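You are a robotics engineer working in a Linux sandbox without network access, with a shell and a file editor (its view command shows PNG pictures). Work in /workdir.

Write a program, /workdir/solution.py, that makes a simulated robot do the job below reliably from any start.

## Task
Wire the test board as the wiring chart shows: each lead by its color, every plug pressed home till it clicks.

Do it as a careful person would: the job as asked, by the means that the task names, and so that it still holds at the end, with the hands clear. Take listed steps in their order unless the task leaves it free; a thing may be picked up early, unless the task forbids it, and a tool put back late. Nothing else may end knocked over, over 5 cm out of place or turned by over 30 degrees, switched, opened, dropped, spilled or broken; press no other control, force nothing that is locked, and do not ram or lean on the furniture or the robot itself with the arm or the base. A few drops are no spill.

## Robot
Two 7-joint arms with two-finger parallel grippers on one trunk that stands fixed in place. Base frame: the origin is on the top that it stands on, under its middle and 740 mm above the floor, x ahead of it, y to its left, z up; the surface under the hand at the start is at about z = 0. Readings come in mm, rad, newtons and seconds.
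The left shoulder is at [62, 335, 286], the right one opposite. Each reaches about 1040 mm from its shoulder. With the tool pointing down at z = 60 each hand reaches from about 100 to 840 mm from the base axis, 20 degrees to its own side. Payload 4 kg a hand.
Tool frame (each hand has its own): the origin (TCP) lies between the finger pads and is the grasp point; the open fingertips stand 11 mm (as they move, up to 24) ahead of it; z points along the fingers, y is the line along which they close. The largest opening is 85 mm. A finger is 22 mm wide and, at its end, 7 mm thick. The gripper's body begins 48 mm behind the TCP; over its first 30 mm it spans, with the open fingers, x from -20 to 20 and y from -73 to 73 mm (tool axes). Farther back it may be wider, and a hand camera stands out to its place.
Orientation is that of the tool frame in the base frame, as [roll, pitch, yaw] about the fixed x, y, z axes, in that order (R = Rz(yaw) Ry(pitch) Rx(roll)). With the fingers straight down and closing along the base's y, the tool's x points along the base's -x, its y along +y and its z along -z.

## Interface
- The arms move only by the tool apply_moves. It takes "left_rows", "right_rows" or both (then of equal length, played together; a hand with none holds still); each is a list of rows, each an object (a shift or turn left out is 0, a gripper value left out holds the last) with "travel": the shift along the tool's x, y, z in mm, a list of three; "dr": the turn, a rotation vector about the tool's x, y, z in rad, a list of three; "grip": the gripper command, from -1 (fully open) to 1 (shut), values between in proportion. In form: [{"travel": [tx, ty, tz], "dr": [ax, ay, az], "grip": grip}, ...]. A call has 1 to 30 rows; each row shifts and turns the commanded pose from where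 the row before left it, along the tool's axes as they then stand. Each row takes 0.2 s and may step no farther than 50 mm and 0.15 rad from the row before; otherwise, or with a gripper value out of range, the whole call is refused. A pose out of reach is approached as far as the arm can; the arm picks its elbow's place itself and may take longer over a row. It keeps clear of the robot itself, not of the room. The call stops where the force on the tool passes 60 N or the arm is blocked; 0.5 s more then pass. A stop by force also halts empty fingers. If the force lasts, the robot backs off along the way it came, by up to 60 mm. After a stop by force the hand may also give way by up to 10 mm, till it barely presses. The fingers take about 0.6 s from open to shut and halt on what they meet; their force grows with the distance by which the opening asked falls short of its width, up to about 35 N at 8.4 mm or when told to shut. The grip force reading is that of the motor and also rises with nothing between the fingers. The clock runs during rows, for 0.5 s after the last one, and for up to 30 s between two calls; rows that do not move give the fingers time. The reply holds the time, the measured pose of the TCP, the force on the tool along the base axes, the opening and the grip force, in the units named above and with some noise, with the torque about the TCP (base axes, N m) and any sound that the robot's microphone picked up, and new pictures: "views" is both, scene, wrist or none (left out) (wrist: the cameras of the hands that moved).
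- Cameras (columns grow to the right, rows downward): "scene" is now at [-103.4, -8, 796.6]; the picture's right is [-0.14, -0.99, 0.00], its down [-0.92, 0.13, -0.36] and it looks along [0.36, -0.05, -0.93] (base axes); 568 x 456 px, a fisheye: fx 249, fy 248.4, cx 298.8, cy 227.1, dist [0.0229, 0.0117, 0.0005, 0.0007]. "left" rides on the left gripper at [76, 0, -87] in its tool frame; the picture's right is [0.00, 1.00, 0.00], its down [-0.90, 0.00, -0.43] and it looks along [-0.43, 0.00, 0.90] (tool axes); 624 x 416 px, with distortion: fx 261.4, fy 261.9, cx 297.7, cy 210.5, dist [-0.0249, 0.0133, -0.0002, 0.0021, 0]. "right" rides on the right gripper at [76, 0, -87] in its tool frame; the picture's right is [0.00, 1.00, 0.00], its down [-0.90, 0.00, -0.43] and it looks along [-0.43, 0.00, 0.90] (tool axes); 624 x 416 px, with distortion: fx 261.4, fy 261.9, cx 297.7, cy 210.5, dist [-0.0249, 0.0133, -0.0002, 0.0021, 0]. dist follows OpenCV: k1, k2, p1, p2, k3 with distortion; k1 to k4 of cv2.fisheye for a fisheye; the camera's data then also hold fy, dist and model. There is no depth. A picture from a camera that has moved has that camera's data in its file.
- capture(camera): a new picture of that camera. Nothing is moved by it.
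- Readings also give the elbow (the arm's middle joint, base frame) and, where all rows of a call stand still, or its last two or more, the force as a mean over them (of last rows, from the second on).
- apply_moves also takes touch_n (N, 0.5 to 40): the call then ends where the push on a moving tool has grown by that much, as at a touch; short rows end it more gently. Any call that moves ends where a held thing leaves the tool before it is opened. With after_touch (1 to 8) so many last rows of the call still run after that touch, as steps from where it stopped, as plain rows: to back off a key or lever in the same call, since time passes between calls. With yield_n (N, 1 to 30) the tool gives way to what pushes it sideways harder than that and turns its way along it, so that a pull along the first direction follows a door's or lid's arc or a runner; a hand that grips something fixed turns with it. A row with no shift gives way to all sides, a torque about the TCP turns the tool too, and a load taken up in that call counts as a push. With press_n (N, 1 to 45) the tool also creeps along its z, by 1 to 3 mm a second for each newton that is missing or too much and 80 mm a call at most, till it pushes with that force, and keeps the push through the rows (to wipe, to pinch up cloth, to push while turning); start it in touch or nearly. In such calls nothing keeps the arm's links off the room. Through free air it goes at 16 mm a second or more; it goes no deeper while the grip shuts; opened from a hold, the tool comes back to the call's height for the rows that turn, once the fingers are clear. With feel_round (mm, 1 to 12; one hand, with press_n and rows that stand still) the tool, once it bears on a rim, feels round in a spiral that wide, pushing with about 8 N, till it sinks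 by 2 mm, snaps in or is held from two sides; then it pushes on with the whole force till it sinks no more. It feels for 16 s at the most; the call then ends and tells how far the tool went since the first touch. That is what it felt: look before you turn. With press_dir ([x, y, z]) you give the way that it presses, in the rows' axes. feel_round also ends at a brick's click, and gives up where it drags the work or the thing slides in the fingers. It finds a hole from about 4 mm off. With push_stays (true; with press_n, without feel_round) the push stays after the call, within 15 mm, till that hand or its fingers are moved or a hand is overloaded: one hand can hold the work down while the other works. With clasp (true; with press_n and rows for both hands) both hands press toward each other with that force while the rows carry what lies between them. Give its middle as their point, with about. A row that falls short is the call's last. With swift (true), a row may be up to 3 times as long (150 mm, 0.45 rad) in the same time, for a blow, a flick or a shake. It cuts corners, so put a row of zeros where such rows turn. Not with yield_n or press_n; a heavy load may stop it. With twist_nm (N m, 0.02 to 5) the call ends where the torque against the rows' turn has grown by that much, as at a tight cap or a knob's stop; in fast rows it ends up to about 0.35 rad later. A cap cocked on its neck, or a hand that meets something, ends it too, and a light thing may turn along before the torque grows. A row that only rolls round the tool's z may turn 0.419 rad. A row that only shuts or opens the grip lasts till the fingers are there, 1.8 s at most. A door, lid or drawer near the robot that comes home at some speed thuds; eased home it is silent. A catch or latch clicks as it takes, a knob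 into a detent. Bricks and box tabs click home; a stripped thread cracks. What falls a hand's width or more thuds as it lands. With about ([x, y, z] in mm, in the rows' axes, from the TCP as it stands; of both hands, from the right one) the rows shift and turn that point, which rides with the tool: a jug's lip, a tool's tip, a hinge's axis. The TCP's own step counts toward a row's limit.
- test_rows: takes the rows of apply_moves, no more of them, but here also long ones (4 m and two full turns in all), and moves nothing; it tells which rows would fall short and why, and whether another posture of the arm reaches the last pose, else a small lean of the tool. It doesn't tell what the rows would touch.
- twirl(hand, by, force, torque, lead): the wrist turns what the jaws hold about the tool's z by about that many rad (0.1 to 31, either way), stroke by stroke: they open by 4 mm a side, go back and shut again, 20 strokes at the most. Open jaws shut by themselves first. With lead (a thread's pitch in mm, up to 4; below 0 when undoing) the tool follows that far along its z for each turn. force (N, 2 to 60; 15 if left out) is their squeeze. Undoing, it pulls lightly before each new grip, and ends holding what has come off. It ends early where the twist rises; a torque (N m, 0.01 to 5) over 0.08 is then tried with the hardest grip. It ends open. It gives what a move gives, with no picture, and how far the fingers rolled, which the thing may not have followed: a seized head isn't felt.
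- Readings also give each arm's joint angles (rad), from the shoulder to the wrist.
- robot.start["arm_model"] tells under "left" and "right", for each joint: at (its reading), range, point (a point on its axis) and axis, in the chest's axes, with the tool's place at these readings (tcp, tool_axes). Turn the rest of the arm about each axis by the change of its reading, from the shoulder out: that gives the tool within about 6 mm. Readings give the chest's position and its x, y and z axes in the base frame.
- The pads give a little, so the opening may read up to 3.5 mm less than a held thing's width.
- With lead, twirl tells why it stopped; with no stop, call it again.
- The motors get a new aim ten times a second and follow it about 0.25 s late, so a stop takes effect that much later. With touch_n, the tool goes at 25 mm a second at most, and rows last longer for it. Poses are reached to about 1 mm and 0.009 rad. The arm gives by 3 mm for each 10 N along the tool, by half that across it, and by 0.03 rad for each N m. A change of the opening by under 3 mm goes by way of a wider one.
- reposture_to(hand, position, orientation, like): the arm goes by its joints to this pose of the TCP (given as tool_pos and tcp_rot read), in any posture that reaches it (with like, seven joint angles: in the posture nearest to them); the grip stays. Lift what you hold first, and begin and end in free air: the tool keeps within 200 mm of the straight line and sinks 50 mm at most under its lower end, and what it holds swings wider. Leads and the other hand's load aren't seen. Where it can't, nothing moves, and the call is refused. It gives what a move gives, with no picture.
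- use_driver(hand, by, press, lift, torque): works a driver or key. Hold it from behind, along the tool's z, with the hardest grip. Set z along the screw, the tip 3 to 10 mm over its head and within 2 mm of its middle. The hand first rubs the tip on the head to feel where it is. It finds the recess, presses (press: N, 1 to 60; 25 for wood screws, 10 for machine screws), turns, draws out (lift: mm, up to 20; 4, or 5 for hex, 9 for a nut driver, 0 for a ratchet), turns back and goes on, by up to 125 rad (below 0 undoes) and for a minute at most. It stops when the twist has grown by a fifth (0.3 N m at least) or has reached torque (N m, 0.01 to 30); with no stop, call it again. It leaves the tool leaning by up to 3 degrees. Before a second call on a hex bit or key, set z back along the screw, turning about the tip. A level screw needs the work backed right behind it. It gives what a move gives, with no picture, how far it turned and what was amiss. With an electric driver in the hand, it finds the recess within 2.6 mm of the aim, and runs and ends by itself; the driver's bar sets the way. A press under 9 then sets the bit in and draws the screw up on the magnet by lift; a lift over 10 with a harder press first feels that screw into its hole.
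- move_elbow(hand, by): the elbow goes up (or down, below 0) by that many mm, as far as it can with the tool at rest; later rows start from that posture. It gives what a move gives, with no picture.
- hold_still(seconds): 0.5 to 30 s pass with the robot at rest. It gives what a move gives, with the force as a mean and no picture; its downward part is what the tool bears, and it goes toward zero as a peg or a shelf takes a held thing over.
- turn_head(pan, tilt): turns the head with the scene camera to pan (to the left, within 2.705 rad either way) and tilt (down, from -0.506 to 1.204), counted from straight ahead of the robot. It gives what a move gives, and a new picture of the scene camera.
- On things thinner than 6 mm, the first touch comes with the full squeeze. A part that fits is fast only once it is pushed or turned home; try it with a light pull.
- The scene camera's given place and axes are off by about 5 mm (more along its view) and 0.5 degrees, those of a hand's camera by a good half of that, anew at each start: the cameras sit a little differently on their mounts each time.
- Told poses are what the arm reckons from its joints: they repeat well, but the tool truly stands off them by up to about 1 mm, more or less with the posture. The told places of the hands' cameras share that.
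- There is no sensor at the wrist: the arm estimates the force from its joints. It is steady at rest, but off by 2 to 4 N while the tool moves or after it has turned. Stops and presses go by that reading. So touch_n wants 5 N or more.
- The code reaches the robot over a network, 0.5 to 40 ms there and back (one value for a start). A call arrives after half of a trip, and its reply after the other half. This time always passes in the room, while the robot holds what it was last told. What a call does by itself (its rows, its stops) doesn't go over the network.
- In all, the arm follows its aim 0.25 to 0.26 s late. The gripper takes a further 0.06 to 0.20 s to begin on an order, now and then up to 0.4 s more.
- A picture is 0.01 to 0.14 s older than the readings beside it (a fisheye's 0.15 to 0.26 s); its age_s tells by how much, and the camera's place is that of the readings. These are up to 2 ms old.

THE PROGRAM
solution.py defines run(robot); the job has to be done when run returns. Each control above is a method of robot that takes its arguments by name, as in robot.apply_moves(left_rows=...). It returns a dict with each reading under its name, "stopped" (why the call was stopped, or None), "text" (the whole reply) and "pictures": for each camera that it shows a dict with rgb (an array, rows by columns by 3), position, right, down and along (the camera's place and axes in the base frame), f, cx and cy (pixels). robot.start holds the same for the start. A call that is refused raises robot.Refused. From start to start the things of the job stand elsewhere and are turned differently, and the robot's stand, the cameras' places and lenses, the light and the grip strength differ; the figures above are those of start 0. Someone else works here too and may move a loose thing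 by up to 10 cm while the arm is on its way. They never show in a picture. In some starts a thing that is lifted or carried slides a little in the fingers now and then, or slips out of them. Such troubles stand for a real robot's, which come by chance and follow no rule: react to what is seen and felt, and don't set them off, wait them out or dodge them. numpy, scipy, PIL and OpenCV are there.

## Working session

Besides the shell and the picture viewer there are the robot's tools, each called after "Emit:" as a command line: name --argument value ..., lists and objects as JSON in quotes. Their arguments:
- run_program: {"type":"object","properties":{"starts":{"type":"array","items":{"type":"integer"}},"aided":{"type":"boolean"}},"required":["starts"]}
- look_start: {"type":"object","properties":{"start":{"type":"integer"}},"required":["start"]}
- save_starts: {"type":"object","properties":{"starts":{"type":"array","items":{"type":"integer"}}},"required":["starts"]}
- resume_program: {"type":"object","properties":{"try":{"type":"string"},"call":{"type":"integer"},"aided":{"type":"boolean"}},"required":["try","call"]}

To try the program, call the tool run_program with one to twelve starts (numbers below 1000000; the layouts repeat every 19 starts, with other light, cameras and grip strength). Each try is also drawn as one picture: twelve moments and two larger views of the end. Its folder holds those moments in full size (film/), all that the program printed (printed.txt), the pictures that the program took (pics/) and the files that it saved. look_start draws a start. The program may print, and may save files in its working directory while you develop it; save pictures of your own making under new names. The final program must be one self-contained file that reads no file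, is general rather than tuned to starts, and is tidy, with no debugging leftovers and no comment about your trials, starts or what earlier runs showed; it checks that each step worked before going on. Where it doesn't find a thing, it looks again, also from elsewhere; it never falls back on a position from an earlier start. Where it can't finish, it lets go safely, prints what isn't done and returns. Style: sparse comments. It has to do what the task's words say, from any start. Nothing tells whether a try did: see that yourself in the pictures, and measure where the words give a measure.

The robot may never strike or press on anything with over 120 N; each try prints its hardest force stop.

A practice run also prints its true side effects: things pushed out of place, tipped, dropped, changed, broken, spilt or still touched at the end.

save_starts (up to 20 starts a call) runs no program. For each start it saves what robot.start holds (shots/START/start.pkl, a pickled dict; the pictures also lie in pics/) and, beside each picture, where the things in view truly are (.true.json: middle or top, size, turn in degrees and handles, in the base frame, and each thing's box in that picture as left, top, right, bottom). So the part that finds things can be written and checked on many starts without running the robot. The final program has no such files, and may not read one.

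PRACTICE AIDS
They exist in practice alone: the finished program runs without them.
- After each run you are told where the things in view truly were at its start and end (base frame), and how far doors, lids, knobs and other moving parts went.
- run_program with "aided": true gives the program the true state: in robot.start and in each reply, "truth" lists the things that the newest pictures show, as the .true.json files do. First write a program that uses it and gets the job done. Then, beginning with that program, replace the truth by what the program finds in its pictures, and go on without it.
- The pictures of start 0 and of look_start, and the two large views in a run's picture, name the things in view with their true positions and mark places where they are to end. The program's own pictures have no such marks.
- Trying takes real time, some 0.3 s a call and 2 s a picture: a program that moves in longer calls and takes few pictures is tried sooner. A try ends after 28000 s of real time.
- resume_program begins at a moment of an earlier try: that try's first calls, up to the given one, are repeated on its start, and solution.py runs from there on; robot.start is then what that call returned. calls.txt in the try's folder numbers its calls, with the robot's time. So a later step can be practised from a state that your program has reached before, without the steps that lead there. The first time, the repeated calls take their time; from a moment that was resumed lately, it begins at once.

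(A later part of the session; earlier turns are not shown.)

```bash
cd /workdir && cat src/e_arm.py src/f_plan.py
```

```text
# ---------------------------------------------------------------- moving

class Link:
    """Passes calls to the robot and keeps its latest readings and all that it has heard."""

    def __init__(self, robot):
        self.robot, self.readings, self.sounds = robot, dict(robot.start), ""

    def call(self, control, **arguments):
        try:
            reply = getattr(self.robot, control)(**arguments)
        except self.robot.Refused as refusal:
            raise Trouble(f"{control} was refused: {refusal}") from None
        self.readings.update(reply)
        self.sounds += f" {reply.get('heard', '')}"
        return reply

    def heard(self, sound):
        return self.sounds.count(sound)


class Arm:
    SWIVELS = np.arange(-60, 76, 7.5)
    WEIGHTS = np.array([1.0, 1.0, 0.6, 0.8, 0.5, 0.6, 0.8])
    SIGHT = unit(np.array([-0.22, 0.0, 1.0]))

    def __init__(self, link, room, hand):
        self.link, self.room, self.hand, self.side = link, room, hand, SIDE[hand]
        self.linkage = Linkage(link.robot.start, hand)
        self.aim = self.pose
        self.eye = self.pose.local(link.robot.start["pictures"][hand]["position"])
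        self.mount = np.zeros(6)
        self.rest = self.rods()  # where this arm waits while the other one moves
        self.board = self.other = None
        self.hold = self.tether = None  # the plug in the fingers, and where the other end of its lead is

    def reading(self, name):
        return np.array(self.link.readings[f"{self.hand}_{name}"], float)

    @property
    def pose(self):
        return Pose(self.reading("tool_pos"), Rotation.from_euler("xyz", self.reading("tcp_rot")).as_matrix())

    @property
    def q(self):
        return self.reading("joint angles")

    @property
    def gap(self):
        return float(np.clip(self.reading("finger_gap"), 0, 85))

    def rods(self):
        points = self.linkage.forward(self.q[None])[0][0]
        return [(points[1], points[3], 58), (points[3], points[5], 58), (points[5], points[7], 80)]

    def command(self, control, **arguments):
        reply = self.link.call(control, **arguments)
        if self.hold and self.gap < 8:
            self.aim, self.hold = self.pose, None
            raise Slip("the plug slipped out of the fingers")
        return reply

    def slide(self, *goals, gap=None, step=30.0, wait=0, **options):
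        """Moves in straight lines."""
        stops = [self.aim]
        for goal in goals or [self.aim]:
            start = stops[-1]
            far, angle = start.gap(goal)
            count = int(np.clip(np.ceil(max(far / step, angle / 6)), 1, (30 - wait) // max(len(goals), 1)))
            stops += [start.toward(goal, (k + 1) / count) for k in range(count)]
        stops += stops[-1:] * wait
        rows = [{"travel": a.local(b.p).round(5).tolist(), "dr": rotvec(a.R.T @ b.R).round(7).tolist()}
                for a, b in zip(stops, stops[1:])]
        if gap is not None:
            rows[0]["grip"] = float(1 - gap / 42.5)
        reply = self.command("apply_moves", **{f"{self.hand}_rows": rows}, **options)
        cut_short = reply["stopped"] or "out of reach" in reply["text"] or "press_n" in options
        self.aim = self.pose if cut_short else stops[-1]
        return reply

    def reach(self, *goals, **options):
        reply = self.slide(*goals, **options)
        far, angle = self.pose.gap(goals[-1])
        if far > 6 or angle > 3:
            raise Trouble(f"the {self.hand} hand fell {far:.0f} mm short ({reply['stopped'] or 'out of reach'})")
        return reply

    def look(self, reply=None):
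        reply = reply or self.slide(views="wrist")
        view = View(reply["pictures"][self.hand], self.mount)
        for low, high in hand_boxes(self.gap):
            view.hide(self.pose(box_skin(low, high, 200)))
        for rod in self.other.rods() + [((60, y, 0), (60, y, 286), 54) for y in (-330, 330)]:
            view.hide_rod(*rod)
        return view

    def clearances(self, q):
        """For each posture: how far the hand is from things, the arm from things and the robot, the hand above leads."""
        points, _, R = self.linkage.forward(q)
        centres, radii = hand_spheres(self.gap)
        keep = (radii > 0) | (np.arange(len(radii)) % 5 == 0)
        tips = np.concatenate([box_skin(*box, 200) for box in hand_boxes(self.gap)] + [[(8, 0, 42)]])
        centres, radii = np.r_[centres[keep], tips], np.r_[radii[keep], np.zeros(len(tips))]
        hand = points[:, 7:] + centres @ R.transpose(0, 2, 1)
        return np.stack([(self.room.distance(hand) - radii).min(1),
                         np.minimum(self.limb_clearance(q), (self.robot_distance(hand) - radii).min(1)),
                         (self.room.headroom(hand) - radii).min(1)], 1)

    def robot_distance(self, points):
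        return np.min([trunk_distance(points)] + [rod_distance(points, a, b) - r for a, b, r in self.other.rest], 0)

    def limb_clearance(self, q):
        limbs = self.linkage.spheres(q)[:, 2:]
        return np.minimum(self.room.distance(limbs), self.robot_distance(limbs)).min(1) - 52

    def postures(self, *poses):
        """Postures for the first pose from which the others are reached in straight lines, and how awkward each is."""
        first, good, slack = None, True, np.inf
        for pose in poses:
            q, exists = self.linkage.postures(pose, self.SWIVELS)
            first = q if first is None else first
            slack = np.minimum(slack, self.linkage.slack(q))
            good = good & exists & (slack > 0.05) & (abs(q - first).max(1) < 1.2) & (q[:, 5] > 0.2) & (q[:, 1] > 0.08)
            if good.any():
                good[good] = self.limb_clearance(q[good]) > 22
            if not good.any():
                break
        strain = ((self.SWIVELS - 12) / 70) ** 2 + 3 * np.maximum(0.25 - slack, 0)
        return first[good], strain[good]

    def hand_clearance(self, pose, gap):
        centres, radii = hand_spheres(gap)
        centres = pose(centres)
        near = np.min([self.room.distance(centres), centres[:, 2], self.robot_distance(centres) - 12], 0)
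        return (near - radii).min()

    def winding(self, pose):
        """A cost for having the cable, which leaves the fingers on the side away from the camera, run round the hand."""
        facing = unit(-pose.R[:2, 0]) @ unit((self.tether - pose.p)[:2])
        return max(0, np.degrees(np.arccos(np.clip(facing, -1, 1))) - 80) ** 2 / 1400

    def effort(self, a, b):
        return norm((np.asarray(a)[..., None, :] - b) * self.WEIGHTS)

    def detours(self, ends):
        """Postures by way of which the arm might get from one posture to another."""
        a, b, middle = (self.linkage.pose(q) for q in (*ends, ends.mean(0)))
        stops = [self.postures(Pose((*p[:2], max(a.p[2], b.p[2]) + rise), R))[0][::3]
                 for rise in (40, 100, 200) for p, R in ((a.p, a.R), (b.p, b.R), ((a.p + b.p) / 2, middle.R))]
        scatter = np.random.default_rng(0).normal(size=(300, 7)) * np.tile((0.15, 0.3, 0.6), 100)[:, None]
        return np.concatenate(stops + [np.linspace(*ends, 300) + scatter])

    def route(self, goal, tethered):
        """Postures to pass through, or None."""
        ends = np.array([self.q, goal])
        needed = np.minimum(self.clearances(ends).min(0) - 3, (25, 20, 0))

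        def allowed(q):
            good = (self.linkage.slack(q) > 0.02) & (self.clearances(q) >= needed).all(1)
            if tethered:
                stretch = norm(self.linkage.forward(np.r_[ends, q])[0][:, 7] - self.tether)
                good &= stretch[2:] < max(stretch[:2].max() + 15, 250)
            return good

        def free(a, b):
            path = np.linspace(a, b, int(self.effort(a, b)[0] / 0.07) + 7)[1:-1]
            return allowed(path[4::5]).all() and allowed(path).all()

        if free(*ends):
            return [goal]
        stops = self.detours(ends)
        stops = np.r_[ends, stops[allowed(stops)]]
        costs = 0.4 + self.effort(stops, stops) ** 1.3
        for _ in range(300):
            onward, way = dijkstra(costs, indices=1, return_predecessors=True)[1], [0]
            if onward[0] < 0:
                break
            while way[-1] != 1:
                way.append(onward[way[-1]])
            blocked = [(a, b) for a, b in zip(way, way[1:]) if not free(stops[a], stops[b])]
            if not blocked:
                return list(stops[way[1:]])
            for a, b in blocked:
                alike = np.outer(*np.exp(-self.effort(stops[[a, b]], stops) ** 2 / 0.3))
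                costs += 0.3 * (alike + alike.T)
                costs[a, b] = costs[b, a] = np.inf
        return None

    def travel(self, goal, postures=None, tethered=False):
        """Moves through free air, by the joints, to the cheapest of the postures that has a route."""
        options, costs = postures or self.postures(goal)
        problem = "no way is free"
        for k in np.argsort(self.effort(self.q, options) + costs)[:4]:
            try:
                stops = self.route(options[k], tethered)
                for stop in stops or []:
                    count = int(self.effort(self.q[:6].tolist() + [stop[6]], stop)[0] / 0.9) + 1
                    for q in np.linspace(self.q, stop, count + 1)[1:]:
                        self.swing(q, goal if np.allclose(q, options[k]) else self.linkage.pose(q))
                if stops:
                    return
            except Trouble as trouble:
                problem = trouble
        raise Trouble(f"the {self.hand} hand can't get to {goal.p.round()}: {problem}")

    def swing(self, q, pose):
        reply = self.command("reposture_to", hand=self.hand, position=pose.p.tolist(), like=q.tolist(),
                             orientation=Rotation.from_matrix(pose.R).as_euler("xyz").tolist())
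        arrived = not reply["stopped"] and self.pose.gap(pose)[0] < 8
        self.aim = pose if arrived else self.pose
        if not arrived:
            raise Trouble(reply["stopped"] or "it fell short")

    def viewpoint(self, target, distance, yaw, lean):
        R = leaning(yaw, lean)
        return Pose(target - R @ (distance * self.SIGHT + self.eye), R)

    def look_from(self, wishes):
        """Takes a picture from the best of these poses, each with a cost, that is easy to get to."""
        options = []
        for cost, goal in sorted(wishes, key=lambda wish: wish[0]):
            if len(options) > 2 and cost > min(option[0] for option in options):
                break
            ahead = goal([(0, 0, 0), (0, 0, -300)])[:, 0].min() > 20
            if ahead and self.room.headroom(goal(finger_points(self.gap))).min() > 0 and self.hand_clearance(goal, self.gap) > 20:
                postures = self.postures(goal)
                if len(postures[0]):
                    options.append((cost + 0.6 * (self.effort(self.q, postures[0]) + postures[1]).min(), goal, postures))
        for _, goal, postures in sorted(options, key=lambda option: option[0])[:3]:
            with suppress(Trouble):
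                self.travel(goal, postures)
                return self.look()
        raise Trouble(f"the {self.hand} camera can't get a view")

    def look_along(self, target, distance, yaw, lean):
        return self.look_from([(farther / 40 + abs(swing) / 25 + abs(tip) / 12,
                                self.viewpoint(np.asarray(target, float), distance + farther, yaw + swing, lean + tip))
                               for farther in (0, 50, 120) for swing in range(-160, 181, 20) for tip in (0, 12, -12, 24)])

    def look_at(self, target, distance, earlier=()):
        """Looks down at a point, from another direction than the earlier views did."""
        wishes = []
        for farther, yaw, lean in product((0, 50, 120), range(0, 360, 20), (-12, 12, 36)):
            goal = self.viewpoint(target, distance + farther, yaw, lean)
            back = unit(goal(self.eye) - target)
            sameness = max([0] + [1 - norm(back - unit(view.pose.p - target)) / 0.7 for view in earlier]) ** 2
            sight = target + np.outer(np.arange(20, distance, 12), back)
            hidden = np.minimum(self.room.distance(sight), trunk_distance(sight)).min() < 12
            wishes.append((farther / 60 + 4 * sameness + 3 * hidden, goal))
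        return self.look_from(wishes)

    def rise(self, height):
        """Goes straight up, as far as there is room."""
        for z in np.arange(height, self.aim.p[2] + 5, -15):
            goal = Pose((*self.aim.p[:2], z), self.aim.R)
            if len(self.postures(goal)[0]) and self.hand_clearance(goal, self.gap) > 0:
                self.slide(goal, step=20)
                return

    def park(self):
        """Waits at its own side, with the elbow out of the other arm's way."""
        goal = Pose((200, 630 * self.side, 320), leaning(125 * self.side, 0))
        if self.pose.gap(goal)[0] > 10:
            options, costs = self.postures(goal)
            elbows = self.linkage.forward(options)[0][:, 3]
            self.travel(goal, (options, costs + abs(elbows[:, 0] - 20) / 25))
        self.rest = self.rods()


# ---------------------------------------------------------------- planning a plug's way

class Hold:
    """A plug between the fingers: its middle in the tool frame, its slant from the tool's z, and which way it is gripped."""
    STRAIGHT, ASKEW = 7.0, 21.0

    def __init__(self, colour, middle, slant, wide=True):
        self.colour, self.middle, self.slant, self.wide = colour, middle, slant, wide
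        self.pose = Pose(middle, turn(Y, slant) @ ALONG_TOOL)
        sides = [0, 1, 2] if wide else [0, 2, 1]
        self.body, self.prong = BODY[sides], PIN if colour == ROUND_LEAD else BLADE[sides]
        self.tip = self.pose((BODY[0] + 2 * self.prong[0]) * X)

    def swivelled(self, slant):
        side = self.pose(box_skin(-self.body * (1, 0, 1), self.body * (1, 0, 1), 1))
        pivot = np.average(side, 0, 1e-6 + ((abs(side[:, 0]) < 11) & (side[:, 2] < finger_reach(16))))
        return Hold(self.colour, pivot + turn(Y, slant - self.slant) @ (self.middle - pivot), slant, self.wide)

    def straightened(self):
        return self.swivelled(np.copysign(self.STRAIGHT, self.slant))

    def upright_at(self, point, yaw):
        R = leaning(yaw, -self.slant)
        return Pose(point - R @ self.tip, R)

    def measured(self, view, tool):
        """The hold near this one that best fits the plug's edges in the hand's own picture."""
        slope = cv2.Sobel(np.log(view.rgb + 15), cv2.CV_32F, 0, 1, ksize=1)
        out = np.cross(Y, unit((self.middle - tool.local(view.pose.p)) * (1, 0, 1)))
        dx, dz, swivel = np.mgrid[-12:12.1:0.4, -7.5:7.6:1.5, -45:61:2.5].reshape(3, -1)
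        middles, slants = self.middle + np.outer(dx, X) + np.outer(dz, Z), self.slant + swivel
        turns = turn(Y, slants) @ ALONG_TOOL

        def edge(x, z, beyond, ys):
            points = (middles + turns @ (x, 0, z) + beyond * out)[:, None] + np.outer(ys, Y)
            steep = norm(sample(slope, view.project(tool(points))))
            return 0.1 + (steep / (steep + 0.25)).mean(1)

        length, half, thick = self.body - 1.3
        sides = (0.7 - half, half - 0.7)
        prong = edge(17, 0, 0.9, (0,)) if self.colour == ROUND_LEAD else edge(22, self.prong[2] - 2, 1.8, (-1.5, 0, 1.5))
        front, collar = edge(length, thick, 0.2, (-5, -2, 2, 5)), edge(-23, 2.3, -0.4, (0,))
        back = np.where(slants < 50, edge(-length, -thick, -1.8, sides), edge(-length, thick, -2, sides))
        sleeve = np.max([edge(x, 5.9 + 0.15 * x, -1.1, (0,)) for x in (-14, -16, -18, -20)], 0)
        fit = np.log(prong ** 0.3 * front * collar ** 0.8 * back ** 1.5) - 2 * sleeve
        k = (fit - (dx / 8) ** 2 - (dz / 4) ** 2 - 2 * np.hypot(1, swivel / 15)).argmax()
        return Hold(self.colour, middles[k], slants[k], self.wide)


def grasp(plug, colour, lean, height, roll=0):
    """The tool's pose on a plug, leaning over its cable with the fingertips that high above its underside, and the hold."""
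    pitch = np.clip(np.degrees(np.arcsin(plug.R[2, 0])), -50, 0 if plug.p[2] < 13 else 30)
    frame = Pose(plug.p, turn(Z, heading(plug.R[:, 0])) @ turn(Y, -pitch) @ turn(X, roll))
    if frame.p[2] < rest_height(frame) + 5:
        frame.p[2] = rest_height(frame)
    R = leaning(180, lean)
    tool = Pose(np.array([-15 + 0.28 * lean, 0, height - BODY[2]]) - R @ (-11, 0, finger_reach(16)), R)
    return frame @ tool, Hold(colour, tool.inverse().p, 90 - lean)


def lead_cover(views, colour, plug):
    """A function that tells how surely points lie in a lead, other than in this plug."""
    views, layers = list(views), []
    for view in views:
        own = np.zeros(view.open.shape, np.uint8)
        for low, high in (((-13.5, -9.3, -8.3), (13.5, 9.3, 8.3)), ((-30, -5, -5), (0, 5, 5)), ((0, -8, -6), (26, 8, 6))):
            cv2.fillConvexPoly(own, cv2.convexHull(np.int32(view.project(plug(box_skin(low, high, 99))).round())), 1)
        own = cv2.dilate(own, disc(1))
        layers.append([(matte(view, c, view.scale(plug.p)) > 0.5) * np.float32(1 - own * (c in (colour, "white")))
                       for c in COLOURS])

    def cover(points):
        seen = np.array([view.sees(points) for view in views])
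        votes = np.array([[sample(image, view.project(points)) for image in images] for view, images in zip(views, layers)])
        return np.where(seen[:, None], votes, 1).min(0).max(0) * seen.any(0)
    return cover


def insertions(arm, name, hold, yaws=None):
    """Ways to stand a held plug in a socket: the yaw, and the postures above it with their costs."""
    turns = range(0, 360, 30) if name in ROUND_SOCKETS else (0, 180) if hold.wide else (90, 270)
    ways = []
    for yaw in yaws or heading(arm.board.R[:, 0]) + np.array(turns):
        home = hold.upright_at(arm.board(SOCKETS[name]) - 2 * hold.prong[0] * Z, yaw)
        room = min(arm.hand_clearance(home, 22), arm.room.distance(home(finger_points(22))).min())
        options, costs = arm.postures(arm.room.above(home, SOCKET_HOVER), home)
        if room > -0.5 and len(options):
            ways.append((yaw, options, costs + max(0, 6 - room) / 3 + arm.winding(home)))
    return ways


def usual_insertions(arm, name, colour):
    return insertions(arm, name, grasp(Pose((0, 0, 0)), colour, 46, 1)[1].straightened())


def stations(arm, hold):
    """Ways to straighten a plug: its prong rests against a housing while the hand turns round it.
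    Gives the poses of that turn, the step back from the housing and a cost."""
    way = np.sign(hold.slant)
    stages = [hold.swivelled(slant) for slant in np.linspace(hold.slant, way * Hold.STRAIGHT, 5)]
    for middle, size, top in HOUSINGS[:-1]:
        for point, outward in zip(*outline(middle, np.array(size, float), top, 25, 16)):
            point, back, arc = arm.board(point), 7 * arm.board.R @ outward, []
            for stage in stages:
                R = leaning(heading(way * back), way * max(32 - abs(stage.slant), -24))
                arc.append(Pose(point - R @ (stage.tip + way * stage.prong[2] * stage.pose.R[:, 2]), R))
            fingers = arc[0](finger_points(16)) - point
            depth = np.min(fingers[fingers @ unit(back) < 1, 2] - 3, initial=12)
            arc = [pose.shifted(-depth * Z) for pose in arc]
            body = np.r_[arc[0](hold.pose(box_skin(-BODY, BODY, 8))), arc[0](finger_points(16)), arc[-1](finger_points(16))]
            ends = [pose.shifted(by) for pose in (arc[0], arc[-1]) for by in (0, back)]
            if depth > 4 and arm.room.distance(body + back).min() > 2.5 and min(arm.hand_clearance(end, 16) for end in ends) > 8:
                crowding = sum(max(0, 1 - norm(arm.room.socket(name) - point) / 110) for name in arm.room.seated)
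                yield arc, back, 2 * crowding + arm.winding(arc[0])


def chain(arm, postures, ways):
    """For each posture, the cost of going on to the cheapest of these insertions."""
    return np.min([(arm.effort(postures, options) + costs).min(-1) for _, options, costs in ways], 0)


def brushing(tool, cable):
    """How far the hand pushes a cable down on its way to this pose."""
    centres, radii = hand_spheres(32)
    apart = cable[:, None] - tool(centres)
    under = (radii + 7) ** 2 - norm(apart[..., :2]) ** 2
    return np.max((apart[..., 2] + np.sqrt(abs(under)))[under > 0], initial=0)


def plan_grasp(arm, colour, plug, cable, cover, name, best_lean):
    """The cheapest way to take a plug for a socket: its cost, style, opening and postures."""
    onward, plans = usual_insertions(arm, name, colour), []
    for lean, height in product((54, 46, 38, 30, 22), (1.3, 5)) if onward else ():
        tool, _ = grasp(plug, colour, lean, height)
        hover = arm.room.above(tool, GRASP_HOVER)
        options, costs = arm.postures(hover, tool)
        for gap in (32, 26, 22) if len(options) else ():
            fingers = tool(np.r_[finger_points(gap), finger_points(18)])
            room = min(arm.hand_clearance(tool, gap) - 1, arm.room.distance(fingers).min())
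            if room < 0 or arm.hand_clearance(hover, gap) < 8:
                continue
            centres, radii = hand_spheres(gap)
            clutter = (arm.room.clutter_distance(tool(centres)) - radii).min()
            blocked = min(cover(np.r_[fingers, fingers + 6 * Z]).sum() / 4, 6)
            cost = (abs(lean - best_lean) / 16 + (height > 2) + (32 - gap) ** 2 / 60 + max(0, 5 - room) / 4
                    + np.clip(4 - clutter, 0, 8) / 6 + blocked + brushing(tool, cable) / 20)
            ahead = costs + chain(arm, options, onward)
            plans.append((cost + (0.2 * arm.effort(arm.q, options) + ahead).min(), (lean, height), gap, (options, 3 * ahead)))
    return min(plans, key=lambda plan: plan[0], default=None)


def plan_tow(arm, plug, cable, cover, tried):
    """The cheapest way to pinch a plug in a tight place, or its cable: the cost, pose, opening and postures."""
    spots = [(plug.p, plug.R[:, 0], 25, 0)]
    spots += [(cable[k], cable[k - 1] - cable[k + 1], 18, 1.5 + k / 6) for k in range(1, len(cable) - 1, 2)]
    plans = []
    for (spot, along, gap, cost), flip, lean in product(spots, (0, 180), (0, 20, -20, 40)):
        R = leaning(heading(-along) + flip, lean)
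        tool = Pose(np.maximum(spot, (-np.inf, -np.inf, 2)) - R @ (-8 * np.sign(lean), 0, finger_reach(gap)), R)
        fingers = tool(finger_points(gap))
        room = min(arm.hand_clearance(tool.shifted(-6 * Z), gap), arm.room.distance(fingers + 4 * Z).min())
        options, costs = arm.postures(arm.room.above(tool, GRASP_HOVER), tool) if room > 1 else ((), ())
        if len(options):
            cost += (abs(lean - 5) / 30 + max(0, 5 - room) / 3 + min(cover(np.r_[fingers, fingers - 3 * Z]).sum() / 4, 5)
                     + sum(3 * (norm(tool.p - place) < 8) for place in tried))
            plans.append((cost + (0.2 * arm.effort(arm.q, options) + costs).min(), tool, gap, (options, costs)))
    return min(plans, key=lambda plan: plan[0], default=None)


def open_spots(room):
    """Places on the table, and how much room each has."""
    spots = Room.grid(BODY[2])[::5, ::5].reshape(-1, 3)
    spots = spots[(spots[:, 0] > 120) & (norm(spots - room.board.p) < 440)]
    return spots, np.min([room.distance(spots), room.clutter_distance(spots) + 10, trunk_distance(spots) - 25], 0)


def resting_places(arm, carried, axes, cover, takers):
    """Poses, with their postures, that lay a plug where it is easy to take; carried is its pose in the tool frame."""
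    room = arm.room
    spots, space = open_spots(room)
    spots = spots[(space > 45) & (norm(spots - arm.tether) < 250)]
    around = np.concatenate([radius * turn(Z, np.arange(0, 360, 8))[:, 0] for radius in (12, 22, 32)])
    effort = norm(spots - arm.pose(carried.p)) / 70 + np.minimum(cover(spots[:, None] * (1, 1, 0.4) + around).sum(1) / 2, 3)
    lowest = (np.r_[finger_points(16), carried(box_skin(-BODY, BODY + 10 * X, 99))] @ axes[2]).min()
    wishes = []
    for (spot, cost), yaw in product(zip(spots, effort), range(-150, 181, 30)):
        R = turn(Z, yaw) @ axes
        back = unit(-(R @ carried.R)[:2, 0])
        cost += abs(yaw) / 70 + 1 - back @ unit((arm.tether - spot)[:2])
        wishes.append((cost, spot, heading(-back), Pose((*(spot - R @ carried.p)[:2], 2 - lowest), R)))
    for _, spot, ahead, tool in sorted(wishes, key=lambda wish: wish[0])[:2000]:
        grasps = [grasp(Pose(spot, turn(Z, ahead + off)), None, 42, 1.3)[0] for off in (0, -25, 25)]
        if all(arm.hand_clearance(pose, 32) > 6 for pose in grasps + [tool]):
            postures = arm.postures(room.above(tool, GRASP_HOVER), tool)
            if len(postures[0]) and any(all(len(hand.postures(pose)[0]) for pose in grasps) for hand in takers):
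                yield tool, postures
```

```bash
cd /workdir && cat src/g_job.py dbg.py
```

```text
# ---------------------------------------------------------------- the job

class Job:
    def __init__(self, robot):
        self.link, self.room = Link(robot), Room()
        self.left, self.right = self.arms = [Arm(self.link, self.room, hand) for hand in SIDE]
        self.left.other, self.right.other = self.right, self.left
        self.wiring = {}
        self.sightings = {colour: [] for colour in COLOURS}
        self.setbacks = dict.fromkeys(COLOURS, 0)
        self.streak = dict.fromkeys(COLOURS, 0)  # setbacks since a lead's last click
        self.seats = {}  # the hand's yaw and the kind of grip with which a plug went into each socket
        self.proud = set()  # sockets in which a plug stands without being home
        self.pinches = []
        self.cover = lambda points: np.zeros(points.shape[:-1])

    def overview(self, pan=0.0, tilt=1.0):
        view = View(self.link.call("turn_head", pan=pan, tilt=tilt)["pictures"]["scene"])
        for rod in self.left.rods() + self.right.rods() + [((60, y, 0), (60, y, 286), 54) for y in (-330, 330)]:
            view.hide_rod(*rod)
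        return view

    def survey(self):
        room = self.room
        for arm in self.arms:
            x, y, z = arm.pose.p
            arm.slide(Pose((min(x, 400), y, max(z, 345)), arm.pose.R), gap=32)
            arm.park()
        for pan, tilt in ((0.0, 1.0), (0.4, 0.8), (-0.4, 0.8)):
            scene = self.overview(pan, tilt)
            board = find_board(scene)
            chart = board and find_chart(scene, board)
            if chart:
                break
        else:
            raise Trouble("the board and its chart aren't to be seen")
        room.board, room.chart, room.wall = board, chart, chart.p[0] + CHART_FOOT
        views = [scene]
        for arm in self.arms[::-1]:
            s = arm.side
            wide = [arm.look(), arm.look_along((250, 400 * s, 0), 400, 60 * s, 10),
                    arm.look_along(board((30, 320 * s, 0)), 400, 40 * s, 0), arm.look_along((210, 150 * s, 0), 360, 0, 10)]
            close = [(arm.look_along(board((-20, 40 * s, 30)), distance, yaw * s, lean), arm.pose)
                     for distance, yaw, lean in ((300, 10, 10), (260, 0, -12), (250, 90, 20), (260, 170, 10))]
            arm.board, arm.mount, misfit = calibrate(*zip(*close), arm.gap, board)
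            if misfit > 1.5:
                raise Trouble("the board doesn't look as expected")
            for view in wide:
                view.pose = view.told.nudged(arm.mount)
            views += wide
            if arm is self.left:
                room.board = self.left.board.toward(self.right.board, 0.5)
                room.chart = room.board @ board.inverse() @ chart
                self.study_chart(arm)
            else:
                arm.park()
        map_obstacles(views, room)
        for colour in COLOURS:
            self.sight(colour, views[2:5] + views[6:])
        debug("survey", self)

    def study_chart(self, arm):
        scores = []
        for count, (y, z) in enumerate(((0, 170), (-40, 70), (-70, 180), (-110, 50), (60, 130))):
            view = arm.look_along(chart_face(self.room.chart)((0, y, z)), 270, 180, 44)
            self.room.chart = fit_chart(view, self.room.chart, (12, 8, 4, 2))
            scores.append(chart_scores(view, self.room.chart))
            wiring, margin = read_chart(scores)
            if count and margin > 0.04:
                self.wiring = wiring
                return
        raise Trouble("the chart can't be read")

    def open_sockets(self, colour):
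        return [name for name in self.wiring[colour] if name not in self.room.seated]

    def anchors(self, colour):
        return [self.room.socket(name) for name in self.wiring[colour] if name in self.room.seated]

    def loose(self, colour, points):
        """Whether a loose plug of this colour can be at these points."""
        free = (self.room.distance(points) > 2) & (trunk_distance(points) > 0) & (norm(points - self.room.board.p) < 720)
        return np.all([free] + [norm(points - anchor) < LEAD_LENGTH for anchor in self.anchors(colour)], 0)

    def sight(self, colour, views):
        """Notes where plugs of a colour seem to lie, the likeliest first."""
        found = [(score, pose.p) for view in views for score, pose in find_plugs([view], colour, lambda p: self.loose(colour, p))]
        found = [(score - 0.3 * (self.room.clutter_distance(p[None])[0] < 0) - p[2] / 150, p) for score, p in found]
        places = []
        for _, place in sorted(found, key=lambda f: -sum(max(score, 0) ** 3 for score, p in found if norm(p - f[1]) < 25)):
            if all(norm(place - other) > 25 for other in places):
                places.append(place)
        self.sightings[colour] = places[:4]

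    def arm_for(self, place):
        arm = self.left if place[1] > self.room.board.p[1] / 2 else self.right
        arm.other.park()
        return arm

    def inspect(self, arm, colour, place):
        """Plugs near a place, and the views that show them."""
        def found(views, radius):
            return find_plugs(views, colour, lambda p: self.loose(colour, p) & (norm(p - place) < radius))

        views = []
        for distance in (250, 210, 230):
            views.append(arm.look_at(place, distance, views))
            plugs = found(views, 170) if views[1:] else []
            debug("inspect", self, arm, colour, plugs)
            if plugs and plugs[0][0] > 0.5 and sum(view.sees(plugs[0][1].p) for view in views) > 1:
                plugs = [pose for score, pose in plugs if score > max(0.5, 0.72 * plugs[0][0])]
                return plugs[:len(self.open_sockets(colour))], views
            rough = found(views[-1:], 220)
            if rough and rough[0][0] > 0.4:
                place = rough[0][1].p if norm(rough[0][1].p - place) > 50 else place
            elif views[1:] and not plugs:
                break
        return [], views

    def locate(self, colour):
        for searched in (False, True):
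            while self.sightings[colour]:
                place = self.sightings[colour].pop(0)
                if all(norm(place - anchor) < LEAD_LENGTH + 60 for anchor in self.anchors(colour)):
                    arm = self.arm_for(place)
                    plugs, views = self.inspect(arm, colour, place)
                    if plugs:
                        self.sightings[colour] = [plug.p for plug in plugs]
                        return arm, plugs, views
            if not searched:
                self.search(colour)
        raise Trouble("no loose plug of it is to be seen")

    def search(self, colour):
        views = []
        for side, (x, y) in product((1, -1), ((-170, 380), (30, 340), (-190, 120), (0, 90))):
            place = self.room.board((x, y * side, 0))
            if all(norm(place - anchor) < LEAD_LENGTH for anchor in self.anchors(colour)):
                with suppress(Trouble):
                    views.append(self.arm_for(place).look_at(place, 340 + 20 * (self.setbacks[colour] % 3)))
        self.sight(colour, views)

    def pick(self, colour):
        """Takes up a plug and gives the arm and its socket."""
        nearer, plugs, views = self.locate(colour)
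        mattes = [matte(view, colour, view.scale(plugs[0].p)) for view in views]
        leads = []
        for plug in plugs:
            cable, shows = trace_lead(views, mattes, plug, 25)
            leads.append((plug, cable[np.cumsum(shows < 0.4) < 5], lead_cover(views, colour, plug)))
        self.left.tether = self.right.tether = (self.anchors(colour) + [plugs[-1].p])[0]
        names = sorted(self.open_sockets(colour), key=lambda name: norm(self.room.socket(name) - plugs[0].p))
        plans = []
        for rank, (name, arm) in enumerate(product(names, (nearer, nearer.other))):
            for lead in leads if all(plan[0] > 6 for _, plan, *_ in plans) else ():
                if plan := plan_grasp(arm, colour, *lead, name, 48 - 13 * (self.streak[colour] % 3)):
                    plans.append((plan[0] + 1.5 * rank + norm(lead[0].p - self.room.socket(name)) / 40, plan, lead, arm, name))
        debug("plans", self, plans)
        if not plans:
            self.tow(colour, *leads[0])
            raise Trouble("its plug had to be moved to where a hand can take it")
        _, (_, style, gap, postures), (plug, _, self.cover), arm, name = min(plans, key=lambda plan: plan[0])
        arm.other.park()
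        arm.slide(gap=gap)
        tool, _ = grasp(plug, colour, *style)
        arm.travel(self.room.above(tool, GRASP_HOVER), postures)
        view = arm.look(arm.reach(tool.shifted(GRASP_HOVER * Z), wait=2, views="wrist"))
        image = matte(view, colour, view.scale(plug.p))
        plug = fit_plug(views + [view], mattes + [image], colour, plug, lying)
        (score,), _ = plug_scores(view, image, colour, plug.p[None], plug.R[None], 1.8)
        debug("hover", self, arm, colour, plug, score)
        if score < 0.4:
            raise Trouble("the plug is no longer where it was")
        self.close_on(arm, colour, plug, *style)
        self.sightings[colour].sort(key=lambda place: norm(place - plug.p) < 15)
        arm.rise(self.room.above(arm.aim, 65).p[2])
        self.check_hold(arm)
        return arm, name

    def close_on(self, arm, colour, plug, lean, height):
        """Grips a plug. One that lies on an edge is tried again with the hand rolled to either side."""
        likelier = np.copysign(22, np.sin(4 * np.arctan2(*plug.R[2, 1:])))
        for roll in (0, likelier, -likelier):
            tool, hold = grasp(plug, colour, lean, 5.5 if roll else height, roll)
            room = min(arm.hand_clearance(tool, 27), self.room.distance(tool(finger_points(27))).min())
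            if roll and (room < 0 or not len(arm.postures(tool)[0])):
                continue
            arm.reach(tool.shifted((6 if roll else 20) * Z))
            arm.slide(tool, step=5, touch_n=12)
            if arm.pose.gap(tool)[0] > 4:
                raise Trouble("the fingers met something above the plug")
            if self.grip(arm, hold):
                return
            debug("regrip", self, roll, arm.gap)
            if not 17 < arm.gap < 23:
                break
            arm.slide(gap=27, wait=2)
        raise Trouble("the fingers didn't close on the plug's sides")

    def grip(self, arm, hold):
        arm.slide(gap=0, wait=4)
        if 12.5 < arm.gap < 17.2:
            arm.hold = Hold(hold.colour, hold.middle, hold.slant, arm.gap > 15.1)
        return arm.hold

    def check_hold(self, arm):
        view = arm.look()
        arm.hold = arm.hold.measured(view, arm.pose)
        debug("held", self, arm)

    def tow(self, colour, plug, cable, cover):
        plans = [(plan, arm) for arm in self.arms if (plan := plan_tow(arm, plug, cable, cover, self.pinches))]
        if not plans:
            self.streak[colour] += 2
            raise Trouble("no hand can get at its plug")
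        (_, tool, gap, postures), arm = min(plans, key=lambda p: p[0][0] + norm(p[1].linkage.shoulder - plug.p) / 300)
        debug("tow", self, arm.hand, round(_, 1), tool.p, gap, tool.R[:, 2])
        self.cover = cover
        self.pinches.append(tool.p)
        arm.other.park()
        arm.slide(gap=gap)
        arm.travel(self.room.above(tool, GRASP_HOVER), postures)
        arm.reach(tool.shifted(25 * Z))
        arm.slide(tool.shifted(-6 * Z), step=4, touch_n=8)
        arm.slide(gap=0, wait=4)
        debug("pinched", self, arm.pose.p - tool.p, arm.gap)
        if arm.gap > 22:
            raise Trouble("the fingers didn't close on the lead")
        carried, axes = arm.pose.inverse() @ plug, arm.aim.R
        arm.rise(self.room.above(tool, 65).p[2])
        self.lay_down(arm, colour, carried, axes)

    def lay_down(self, arm, colour, carried, axes):
        arm.other.tether = arm.tether
        takers = [hand for hand in self.arms if all(usual_insertions(hand, name, colour) for name in self.open_sockets(colour))]
        for _, (tool, postures) in zip(range(4), resting_places(arm, carried, axes, self.cover, takers or self.arms)):
            with suppress(Trouble):
                arm.travel(self.room.above(tool, GRASP_HOVER), postures, tethered=True)
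                arm.reach(tool.shifted(25 * Z))
                break
        arm.slide(Pose((*arm.aim.p[:2], 22), arm.aim.R), step=5, touch_n=7)
        self.sightings[colour].insert(0, arm.pose(carried.p))
        debug("laid", self, arm.pose(carried.p), heading(-(arm.pose @ carried).R[:, 0]), arm.gap)
        self.let_go(arm)

    def let_go(self, arm):
        arm.hold = None
        arm.slide(gap=max(arm.gap, 23), wait=2)
        arm.rise(arm.aim.p[2] + 35)
        arm.slide(gap=32)
        aside = arm.aim.shifted(35 * unit(arm.aim.R[:, 0] * (1, 1, 0)) + 50 * Z)
        if arm.hand_clearance(aside, 32) > 10 and len(arm.postures(aside)[0]):
            arm.slide(aside, step=15)
        arm.rise(LOOP_HEIGHT)

    def straighten(self, arm, name):
        hold = arm.hold
        onward, plans = insertions(arm, name, hold.straightened()), []
        for arc, back, cost in stations(arm, hold) if onward else ():
            before, after = (self.room.above(pose.shifted(back), 75) for pose in (arc[0], arc[-1]))
            options, costs = arm.postures(before, arc[0], arc[-1], after)
            if len(options):
                costs = costs + chain(arm, options, onward)
                detour = norm(arm.pose.p - arc[0].p) + norm(arc[0].p - self.room.socket(name))
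                cost += detour / 120 + (arm.effort(arm.q, options) + costs).min()
                plans.append((cost, arc, back, before, after, (options, costs)))
        if not plans:
            raise Trouble(f"the plug can't be stood upright for {name}")
        _, arc, back, before, after, postures = min(plans, key=lambda plan: plan[0])
        arm.travel(before, postures, tethered=True)
        debug("station", self, arm, arc[0])
        arm.reach(arc[0].shifted(back + 25 * Z))
        arm.reach(arc[0].shifted(back), step=5, touch_n=10)
        arm.reach(arc[0], gap=arm.gap - 3.3, wait=2)
        debug("pivot", self, arm, arm.reach(*arc[1:]))
        arm.slide(gap=0, wait=2)
        arm.hold = hold.straightened()
        arm.reach(arc[-1].shifted(back), after, step=20)
        self.check_hold(arm)

    def hover(self, arm, name, hold, yaws=None):
        """Goes above a socket and gives the hand's yaw there."""
        ways = insertions(arm, name, hold, yaws)
        if not ways:
            raise Trouble(f"the {arm.hand} hand can't get at {name}")
        yaw, *postures = min(ways, key=lambda way: chain(arm, arm.q, [way]))
        home = hold.upright_at(arm.board(SOCKETS[name]) - 2 * hold.prong[0] * Z, yaw)
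        arm.travel(self.room.above(home, SOCKET_HOVER), postures, tethered=bool(arm.hold))
        return yaw

    def insert(self, arm, name):
        """Tries once to press the held plug home."""
        socket, depth = arm.board(SOCKETS[name]), 2 * arm.hold.prong[0]
        yaw, hover = self.hover(arm, name, arm.hold), arm.aim
        self.check_hold(arm)
        if abs(arm.hold.slant) < Hold.ASKEW + 6:
            arm.reach(arm.hold.upright_at(socket + 16 * Z, yaw), step=20)
            self.check_hold(arm)
            arm.reach(arm.hold.upright_at(socket + 7 * Z, yaw))
            self.seats[name] = yaw, arm.hold.wide
            if self.press(arm, arm.hold.upright_at(socket - depth * Z, yaw)):
                return True
            arm.rise(hover.p[2])
            self.check_hold(arm)
        return False

    def press(self, arm, home):
        """Pushes the plug down, feeling for the socket and rocking it if need be. True once it has clicked."""
        def clicked():
            return self.link.heard("snap") > clicks

        def entered():
            return -6 < arm.pose.p[2] - home.p[2] < 2 * hold.prong[0] - 3.5 and norm((arm.pose.p - home.p)[:2]) < 9

        clicks, hold = self.link.heard("snap"), arm.hold
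        push = {"press_n": 20, "press_dir": (-Z @ home.R).tolist()}
        debug("push", self, arm, home, arm.slide(home.shifted(-3 * Z), step=2.5, touch_n=7))
        if not clicked() and entered():
            debug("push", self, arm, home, arm.slide(wait=4, **push))
        if not clicked() and arm.pose.p[2] > home.p[2] - 3:
            debug("push", self, arm, home, arm.slide(wait=4, feel_round=4, **push))
        for angle in (4, -8, 12, -16, 8):
            if not clicked() and entered():
                tip, R = arm.aim(hold.tip), arm.aim.R @ turn(Y, angle)
                debug("push", self, arm, home, arm.slide(Pose(tip - R @ hold.tip, R), step=0.5, **push))
        if clicked():
            debug("push", self, arm, home, arm.slide(wait=2, **push))
        return clicked()

    def seat(self, arm, name):
        colour, socket = arm.hold.colour, self.room.socket(name) * (1, 1, 0)
        for _ in range(3):
            for _ in range(3):
                if abs(arm.hold.slant) > Hold.ASKEW:
                    self.straighten(arm, name)
            if self.insert(arm, name):
                self.room.seated[name], self.streak[colour] = colour, 0
                self.sightings[colour] = [socket + unit(p - socket) * min(norm(p - socket), 210) for p in self.sightings[colour][:1]]
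                self.let_go(arm)
                debug("seated", self, arm)
                return
        raise Trouble(f"the plug didn't click into {name}")

    def draw_out(self, name):
        """Takes up a plug that stands in its socket."""
        colour, socket, (yaw, wide) = self.room.seated.pop(name), self.room.socket(name), self.seats[name]
        hold, yaws = Hold(colour, np.array([-7.0, 0, 21]), Hold.STRAIGHT, wide), [yaw, yaw + 180]
        self.left.tether = self.right.tether = socket + 200 * turn(Z, yaw)[:, 0]
        try:
            arm = self.arm_for(socket)
            if not insertions(arm, name, hold, yaws):
                arm = arm.other
                arm.other.park()
            arm.slide(gap=24)
            tool = hold.upright_at(arm.board(SOCKETS[name]) + (1 - 2 * hold.prong[0]) * Z, self.hover(arm, name, hold, yaws))
            arm.reach(tool.shifted(30 * Z))
            arm.reach(tool, step=4, touch_n=10)
            if not self.grip(arm, hold):
                raise Trouble(f"the fingers didn't close on the plug in {name}")
        except Trouble:
            self.room.seated[name] = colour
            raise
        self.proud.discard(name)
        arm.rise(self.room.above(tool, SOCKET_HOVER).p[2])
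        self.check_hold(arm)
        return arm

    def lay_out(self, arm, name):
        """Lifts a held lead and lets its other end down on open table near a socket."""
        spots, space = open_spots(self.room)
        merit = np.minimum(space, 150) - abs(norm(spots - self.room.socket(name)) - 240)
        for spot in spots[np.argsort(-merit)[:60:3]]:
            low = Pose(spot + 110 * Z, leaning(heading(spot - self.room.socket(name)), 0))
            postures = arm.postures(low.shifted(230 * Z), low)
            if len(postures[0]) and arm.hand_clearance(low, 16) > 15:
                arm.rise(340)
                arm.travel(low.shifted(230 * Z), postures)
                arm.reach(low, step=15)
                arm.tether, self.sightings[arm.hold.colour] = spot, [spot]
                self.check_hold(arm)
                return

    def review(self):
        """Looks which sockets hold their plugs, and holds that against the clicks and pops heard."""
        def surplus():
            return len(seated) - len(self.proud) - self.link.heard("snap") + self.link.heard("pop")

        seated, views, heights = self.room.seated, [], {}
        arm = min(self.arms, key=lambda arm: norm(arm.pose.p - self.room.board.p))
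        arm.other.park()
        for y in (80, 0, -80):
            views.append(arm.look_at(self.room.board((0, y * arm.side, 50)), 250, views))
        for colour, names in self.wiring.items():
            mattes = [matte(view, colour, view.scale(self.room.board.p)) for view in views]
            for name in self.seats.keys() & names:
                score, heights[name] = standing_plug(views, mattes, colour, arm.board, name)
                debug("review", self, name, score, heights[name])
                if name in seated and score < (0.22 if surplus() > 0 or name in self.proud else 0.1):
                    del seated[name]
                    self.proud.discard(name)
                elif name not in seated and score > 0.35:
                    seated[name] = colour
                    self.proud.add(name)
        highest = sorted(seated.keys() - self.proud, key=lambda name: -heights[name])
        self.proud.update(name for name in highest[:max(surplus(), 0)] if heights[name] > 3)

    def unfinished(self, colour):
        return [name for name in self.wiring[colour] if name in self.proud or name not in self.room.seated]

    def advance(self, colour):
        """Does the next plug of a lead."""
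        standing = sorted((name for name in self.wiring[colour] if name in self.room.seated), key=self.proud.__contains__)
        if standing and (standing[-1] in self.proud or self.streak[colour] > 2):
            name = standing[-1]
            self.setbacks[colour] += 1
            self.streak[colour] = 0
            arm = self.draw_out(name)
            if len(standing) == 1:
                self.lay_out(arm, name)
        else:
            arm, name = self.pick(colour)
        self.seat(arm, name)

    def recover(self, colour):
        for arm in self.arms:
            with suppress(Trouble, Slip):
                if arm.hold:
                    arm.slide(gap=0, wait=2)
                    arm.rise(self.room.above(arm.aim, 0).p[2])
                    axes = leaning(heading(-arm.aim.R[:, 0]), min(90 - arm.hold.slant, 45))
                    self.lay_down(arm, colour, arm.hold.pose, axes)
            with suppress(Trouble):
                if arm.hold or arm.gap < 30 or self.room.headroom(arm.pose.p) < 40:
                    self.sightings[colour].insert(0, arm.pose.p * (1, 1, 0))
                    self.let_go(arm)

    def wire(self):
        def urgency(colour):
            row = sum(SOCKETS[name][0] for name in self.wiring[colour])
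            return self.setbacks[colour] // 2 + len(self.unfinished(colour)), colour != ROUND_LEAD, -row

        reviewed = False
        for _ in range(80):
            pending = [colour for colour in self.wiring if self.unfinished(colour) and self.setbacks[colour] < 12]
            if not pending and reviewed:
                return
            doubtful = not pending
            if pending:
                colour, pops = min(pending, key=urgency), self.link.heard("pop")
                try:
                    self.advance(colour)
                except (Trouble, Slip) as trouble:
                    print(f"The {colour} lead: {trouble}.")
                    self.setbacks[colour] += 1
                    self.streak[colour] += 1
                    self.recover(colour)
                    doubtful = isinstance(trouble, Slip)
                doubtful |= self.link.heard("pop") > pops
            reviewed = doubtful
            if doubtful:
                self.review()


def run(robot):
    job = Job(robot)
    try:
        job.survey()
        job.wire()
    except Trouble as trouble:
        print(f"Stopped: {trouble}.")
    for arm in job.arms:
        with suppress(Trouble):
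            arm.park()
    missing = [f"{colour} plug in {name}" for colour in job.wiring for name in job.unfinished(colour)]
    if missing or not job.wiring:
        print("Not done:", ", ".join(missing) or "no lead is wired")
    else:
        print("All leads are wired as the chart shows.")
    debug("end", job)


import pickle,time,traceback
np.set_printoptions(precision=1,suppress=True,linewidth=200)
LOG=[]
def _truth(job,colour,near):
    c=[t for t in job.link.readings.get('truth',[]) if t['name']==colour+' plug']
    return min(c,key=lambda t:norm(near-t['centre'])) if c else None
def debug(what,job,*a):
    T=f"[{job.link.readings['clock']:.0f} #{NCALL[0]}]"
    def tag(**k): LOG[-1].update(tag=what,seated=dict(job.room.seated),**k)
    if what=='survey':
        print(T,job.wiring,[(x.board.p,x.mount) for x in job.arms]); print({c:np.round(v).tolist() for c,v in job.sightings.items()})
        tag(cal={x.hand:(x.board.p,x.board.R,x.mount) for x in job.arms},chart=(job.room.chart.p,job.room.chart.R),tall=job.room.tall,low=job.room.low)
    elif what=='inspect':
        arm,colour,plugs=a; tag(colour=colour,plugs=[(s,p.p,p.R) for s,p in plugs])
        print(T,'inspect',arm.hand[0],colour,[f'{s:.2f} {p.p} h{heading(-p.R[:,0]):.0f} {p.R[2]}' for s,p in plugs])
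    elif what=='plans':
        print(T,' plans',[f'{name} {arm.hand[0]} {p[0]:.1f} {p[1]} {p[2]} br{brushing(grasp(l[0],None,*p[1])[0],l[1]):.0f}/{len(l[1])}' for _,p,l,arm,name in a[0]])
    elif what=='review':
        tag(); print(T,'review %s %.2f %.1f'%a)
    elif what=='hover':
        arm,colour,p,s=a; t=_truth(job,colour,p.p); tag(colour=colour,plugs=[(s,p.p,p.R)])
        print(T,f' hover {s:.2f} {p.p} h{heading(-p.R[:,0]):.0f} {p.R[2]}',t and (t['centre'],t['yaw']+90,t['tilt']))
    elif what=='held':
        arm=a[0]; h=arm.hold
        t=_truth(job,h.colour,arm.pose.p); P=arm.pose@h.pose
        tag(hold=(h.colour,h.middle,h.slant,h.wide))
        print(T,f' held gap {arm.gap:.1f} {h.middle} {h.slant:.1f} tilt {np.degrees(np.arccos(-P.R[2,0])):.0f}',*a[1:],'true' if t else '',*((arm.pose.local(t['centre']),t['tilt'],t['yaw']) if t else ()))
    elif what=='station':
        arm,P=a; print(T,' station',arm.board.local(P.p),round(heading(-P.R[:,0])),f'w{arm.winding(P):.1f}')
    elif what=='pivot':
        arm,r=a; print('   ',arm.reading('wrist_force'),arm.reading('grip_force'),end='')
    elif what=='push':
        arm,home,r=a; print(T,'  push',(arm.pose(arm.hold.tip)-home(arm.hold.tip))@turn(Z,heading(home.R[:,0])),arm.reading('wrist_force'),r.get('heard'),(r['stopped'] or '').split(':')[-1][:30])
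    elif what=='seated':
        a[0].look(); tag(); print(T,'SEATED',list(job.room.seated.items())[-1])
    elif what=='end':
        job.overview(); tag(); print(T,'END',len(job.room.seated),'cpu',round(time.process_time()),job.link.sounds.split())
    else: print(T,what,*a)
NCALL=[0]
_call=Link.call
def call(self,c,**a):
    r=_call(self,c,**a); NCALL[0]+=1
    if r.get('pictures'): LOG.append(dict(r,tag='',n=NCALL[0]))
    if (r['stopped'] and not {'touch_n','press_n'}&set(a)) or 'leant' in r['text'] or 'out of reach' in r['text'] or r.get('heard') not in (None,'snap'):
        print(f"!! [{r['clock']:.0f} #{NCALL[0]}]",c,r['stopped'],r.get('heard'),[l[:200] for l in r['text'].split('\n') if 'leant' in l or 'reach' in l])
    return r
Link.call=call
_run=run
def run(robot):
    try: _run(robot)
    except Exception: traceback.print_exc(file=__import__('sys').stdout)
    pickle.dump((dict(robot.start),LOG),open('log.pkl','wb'))
    print(' '*2000)
```

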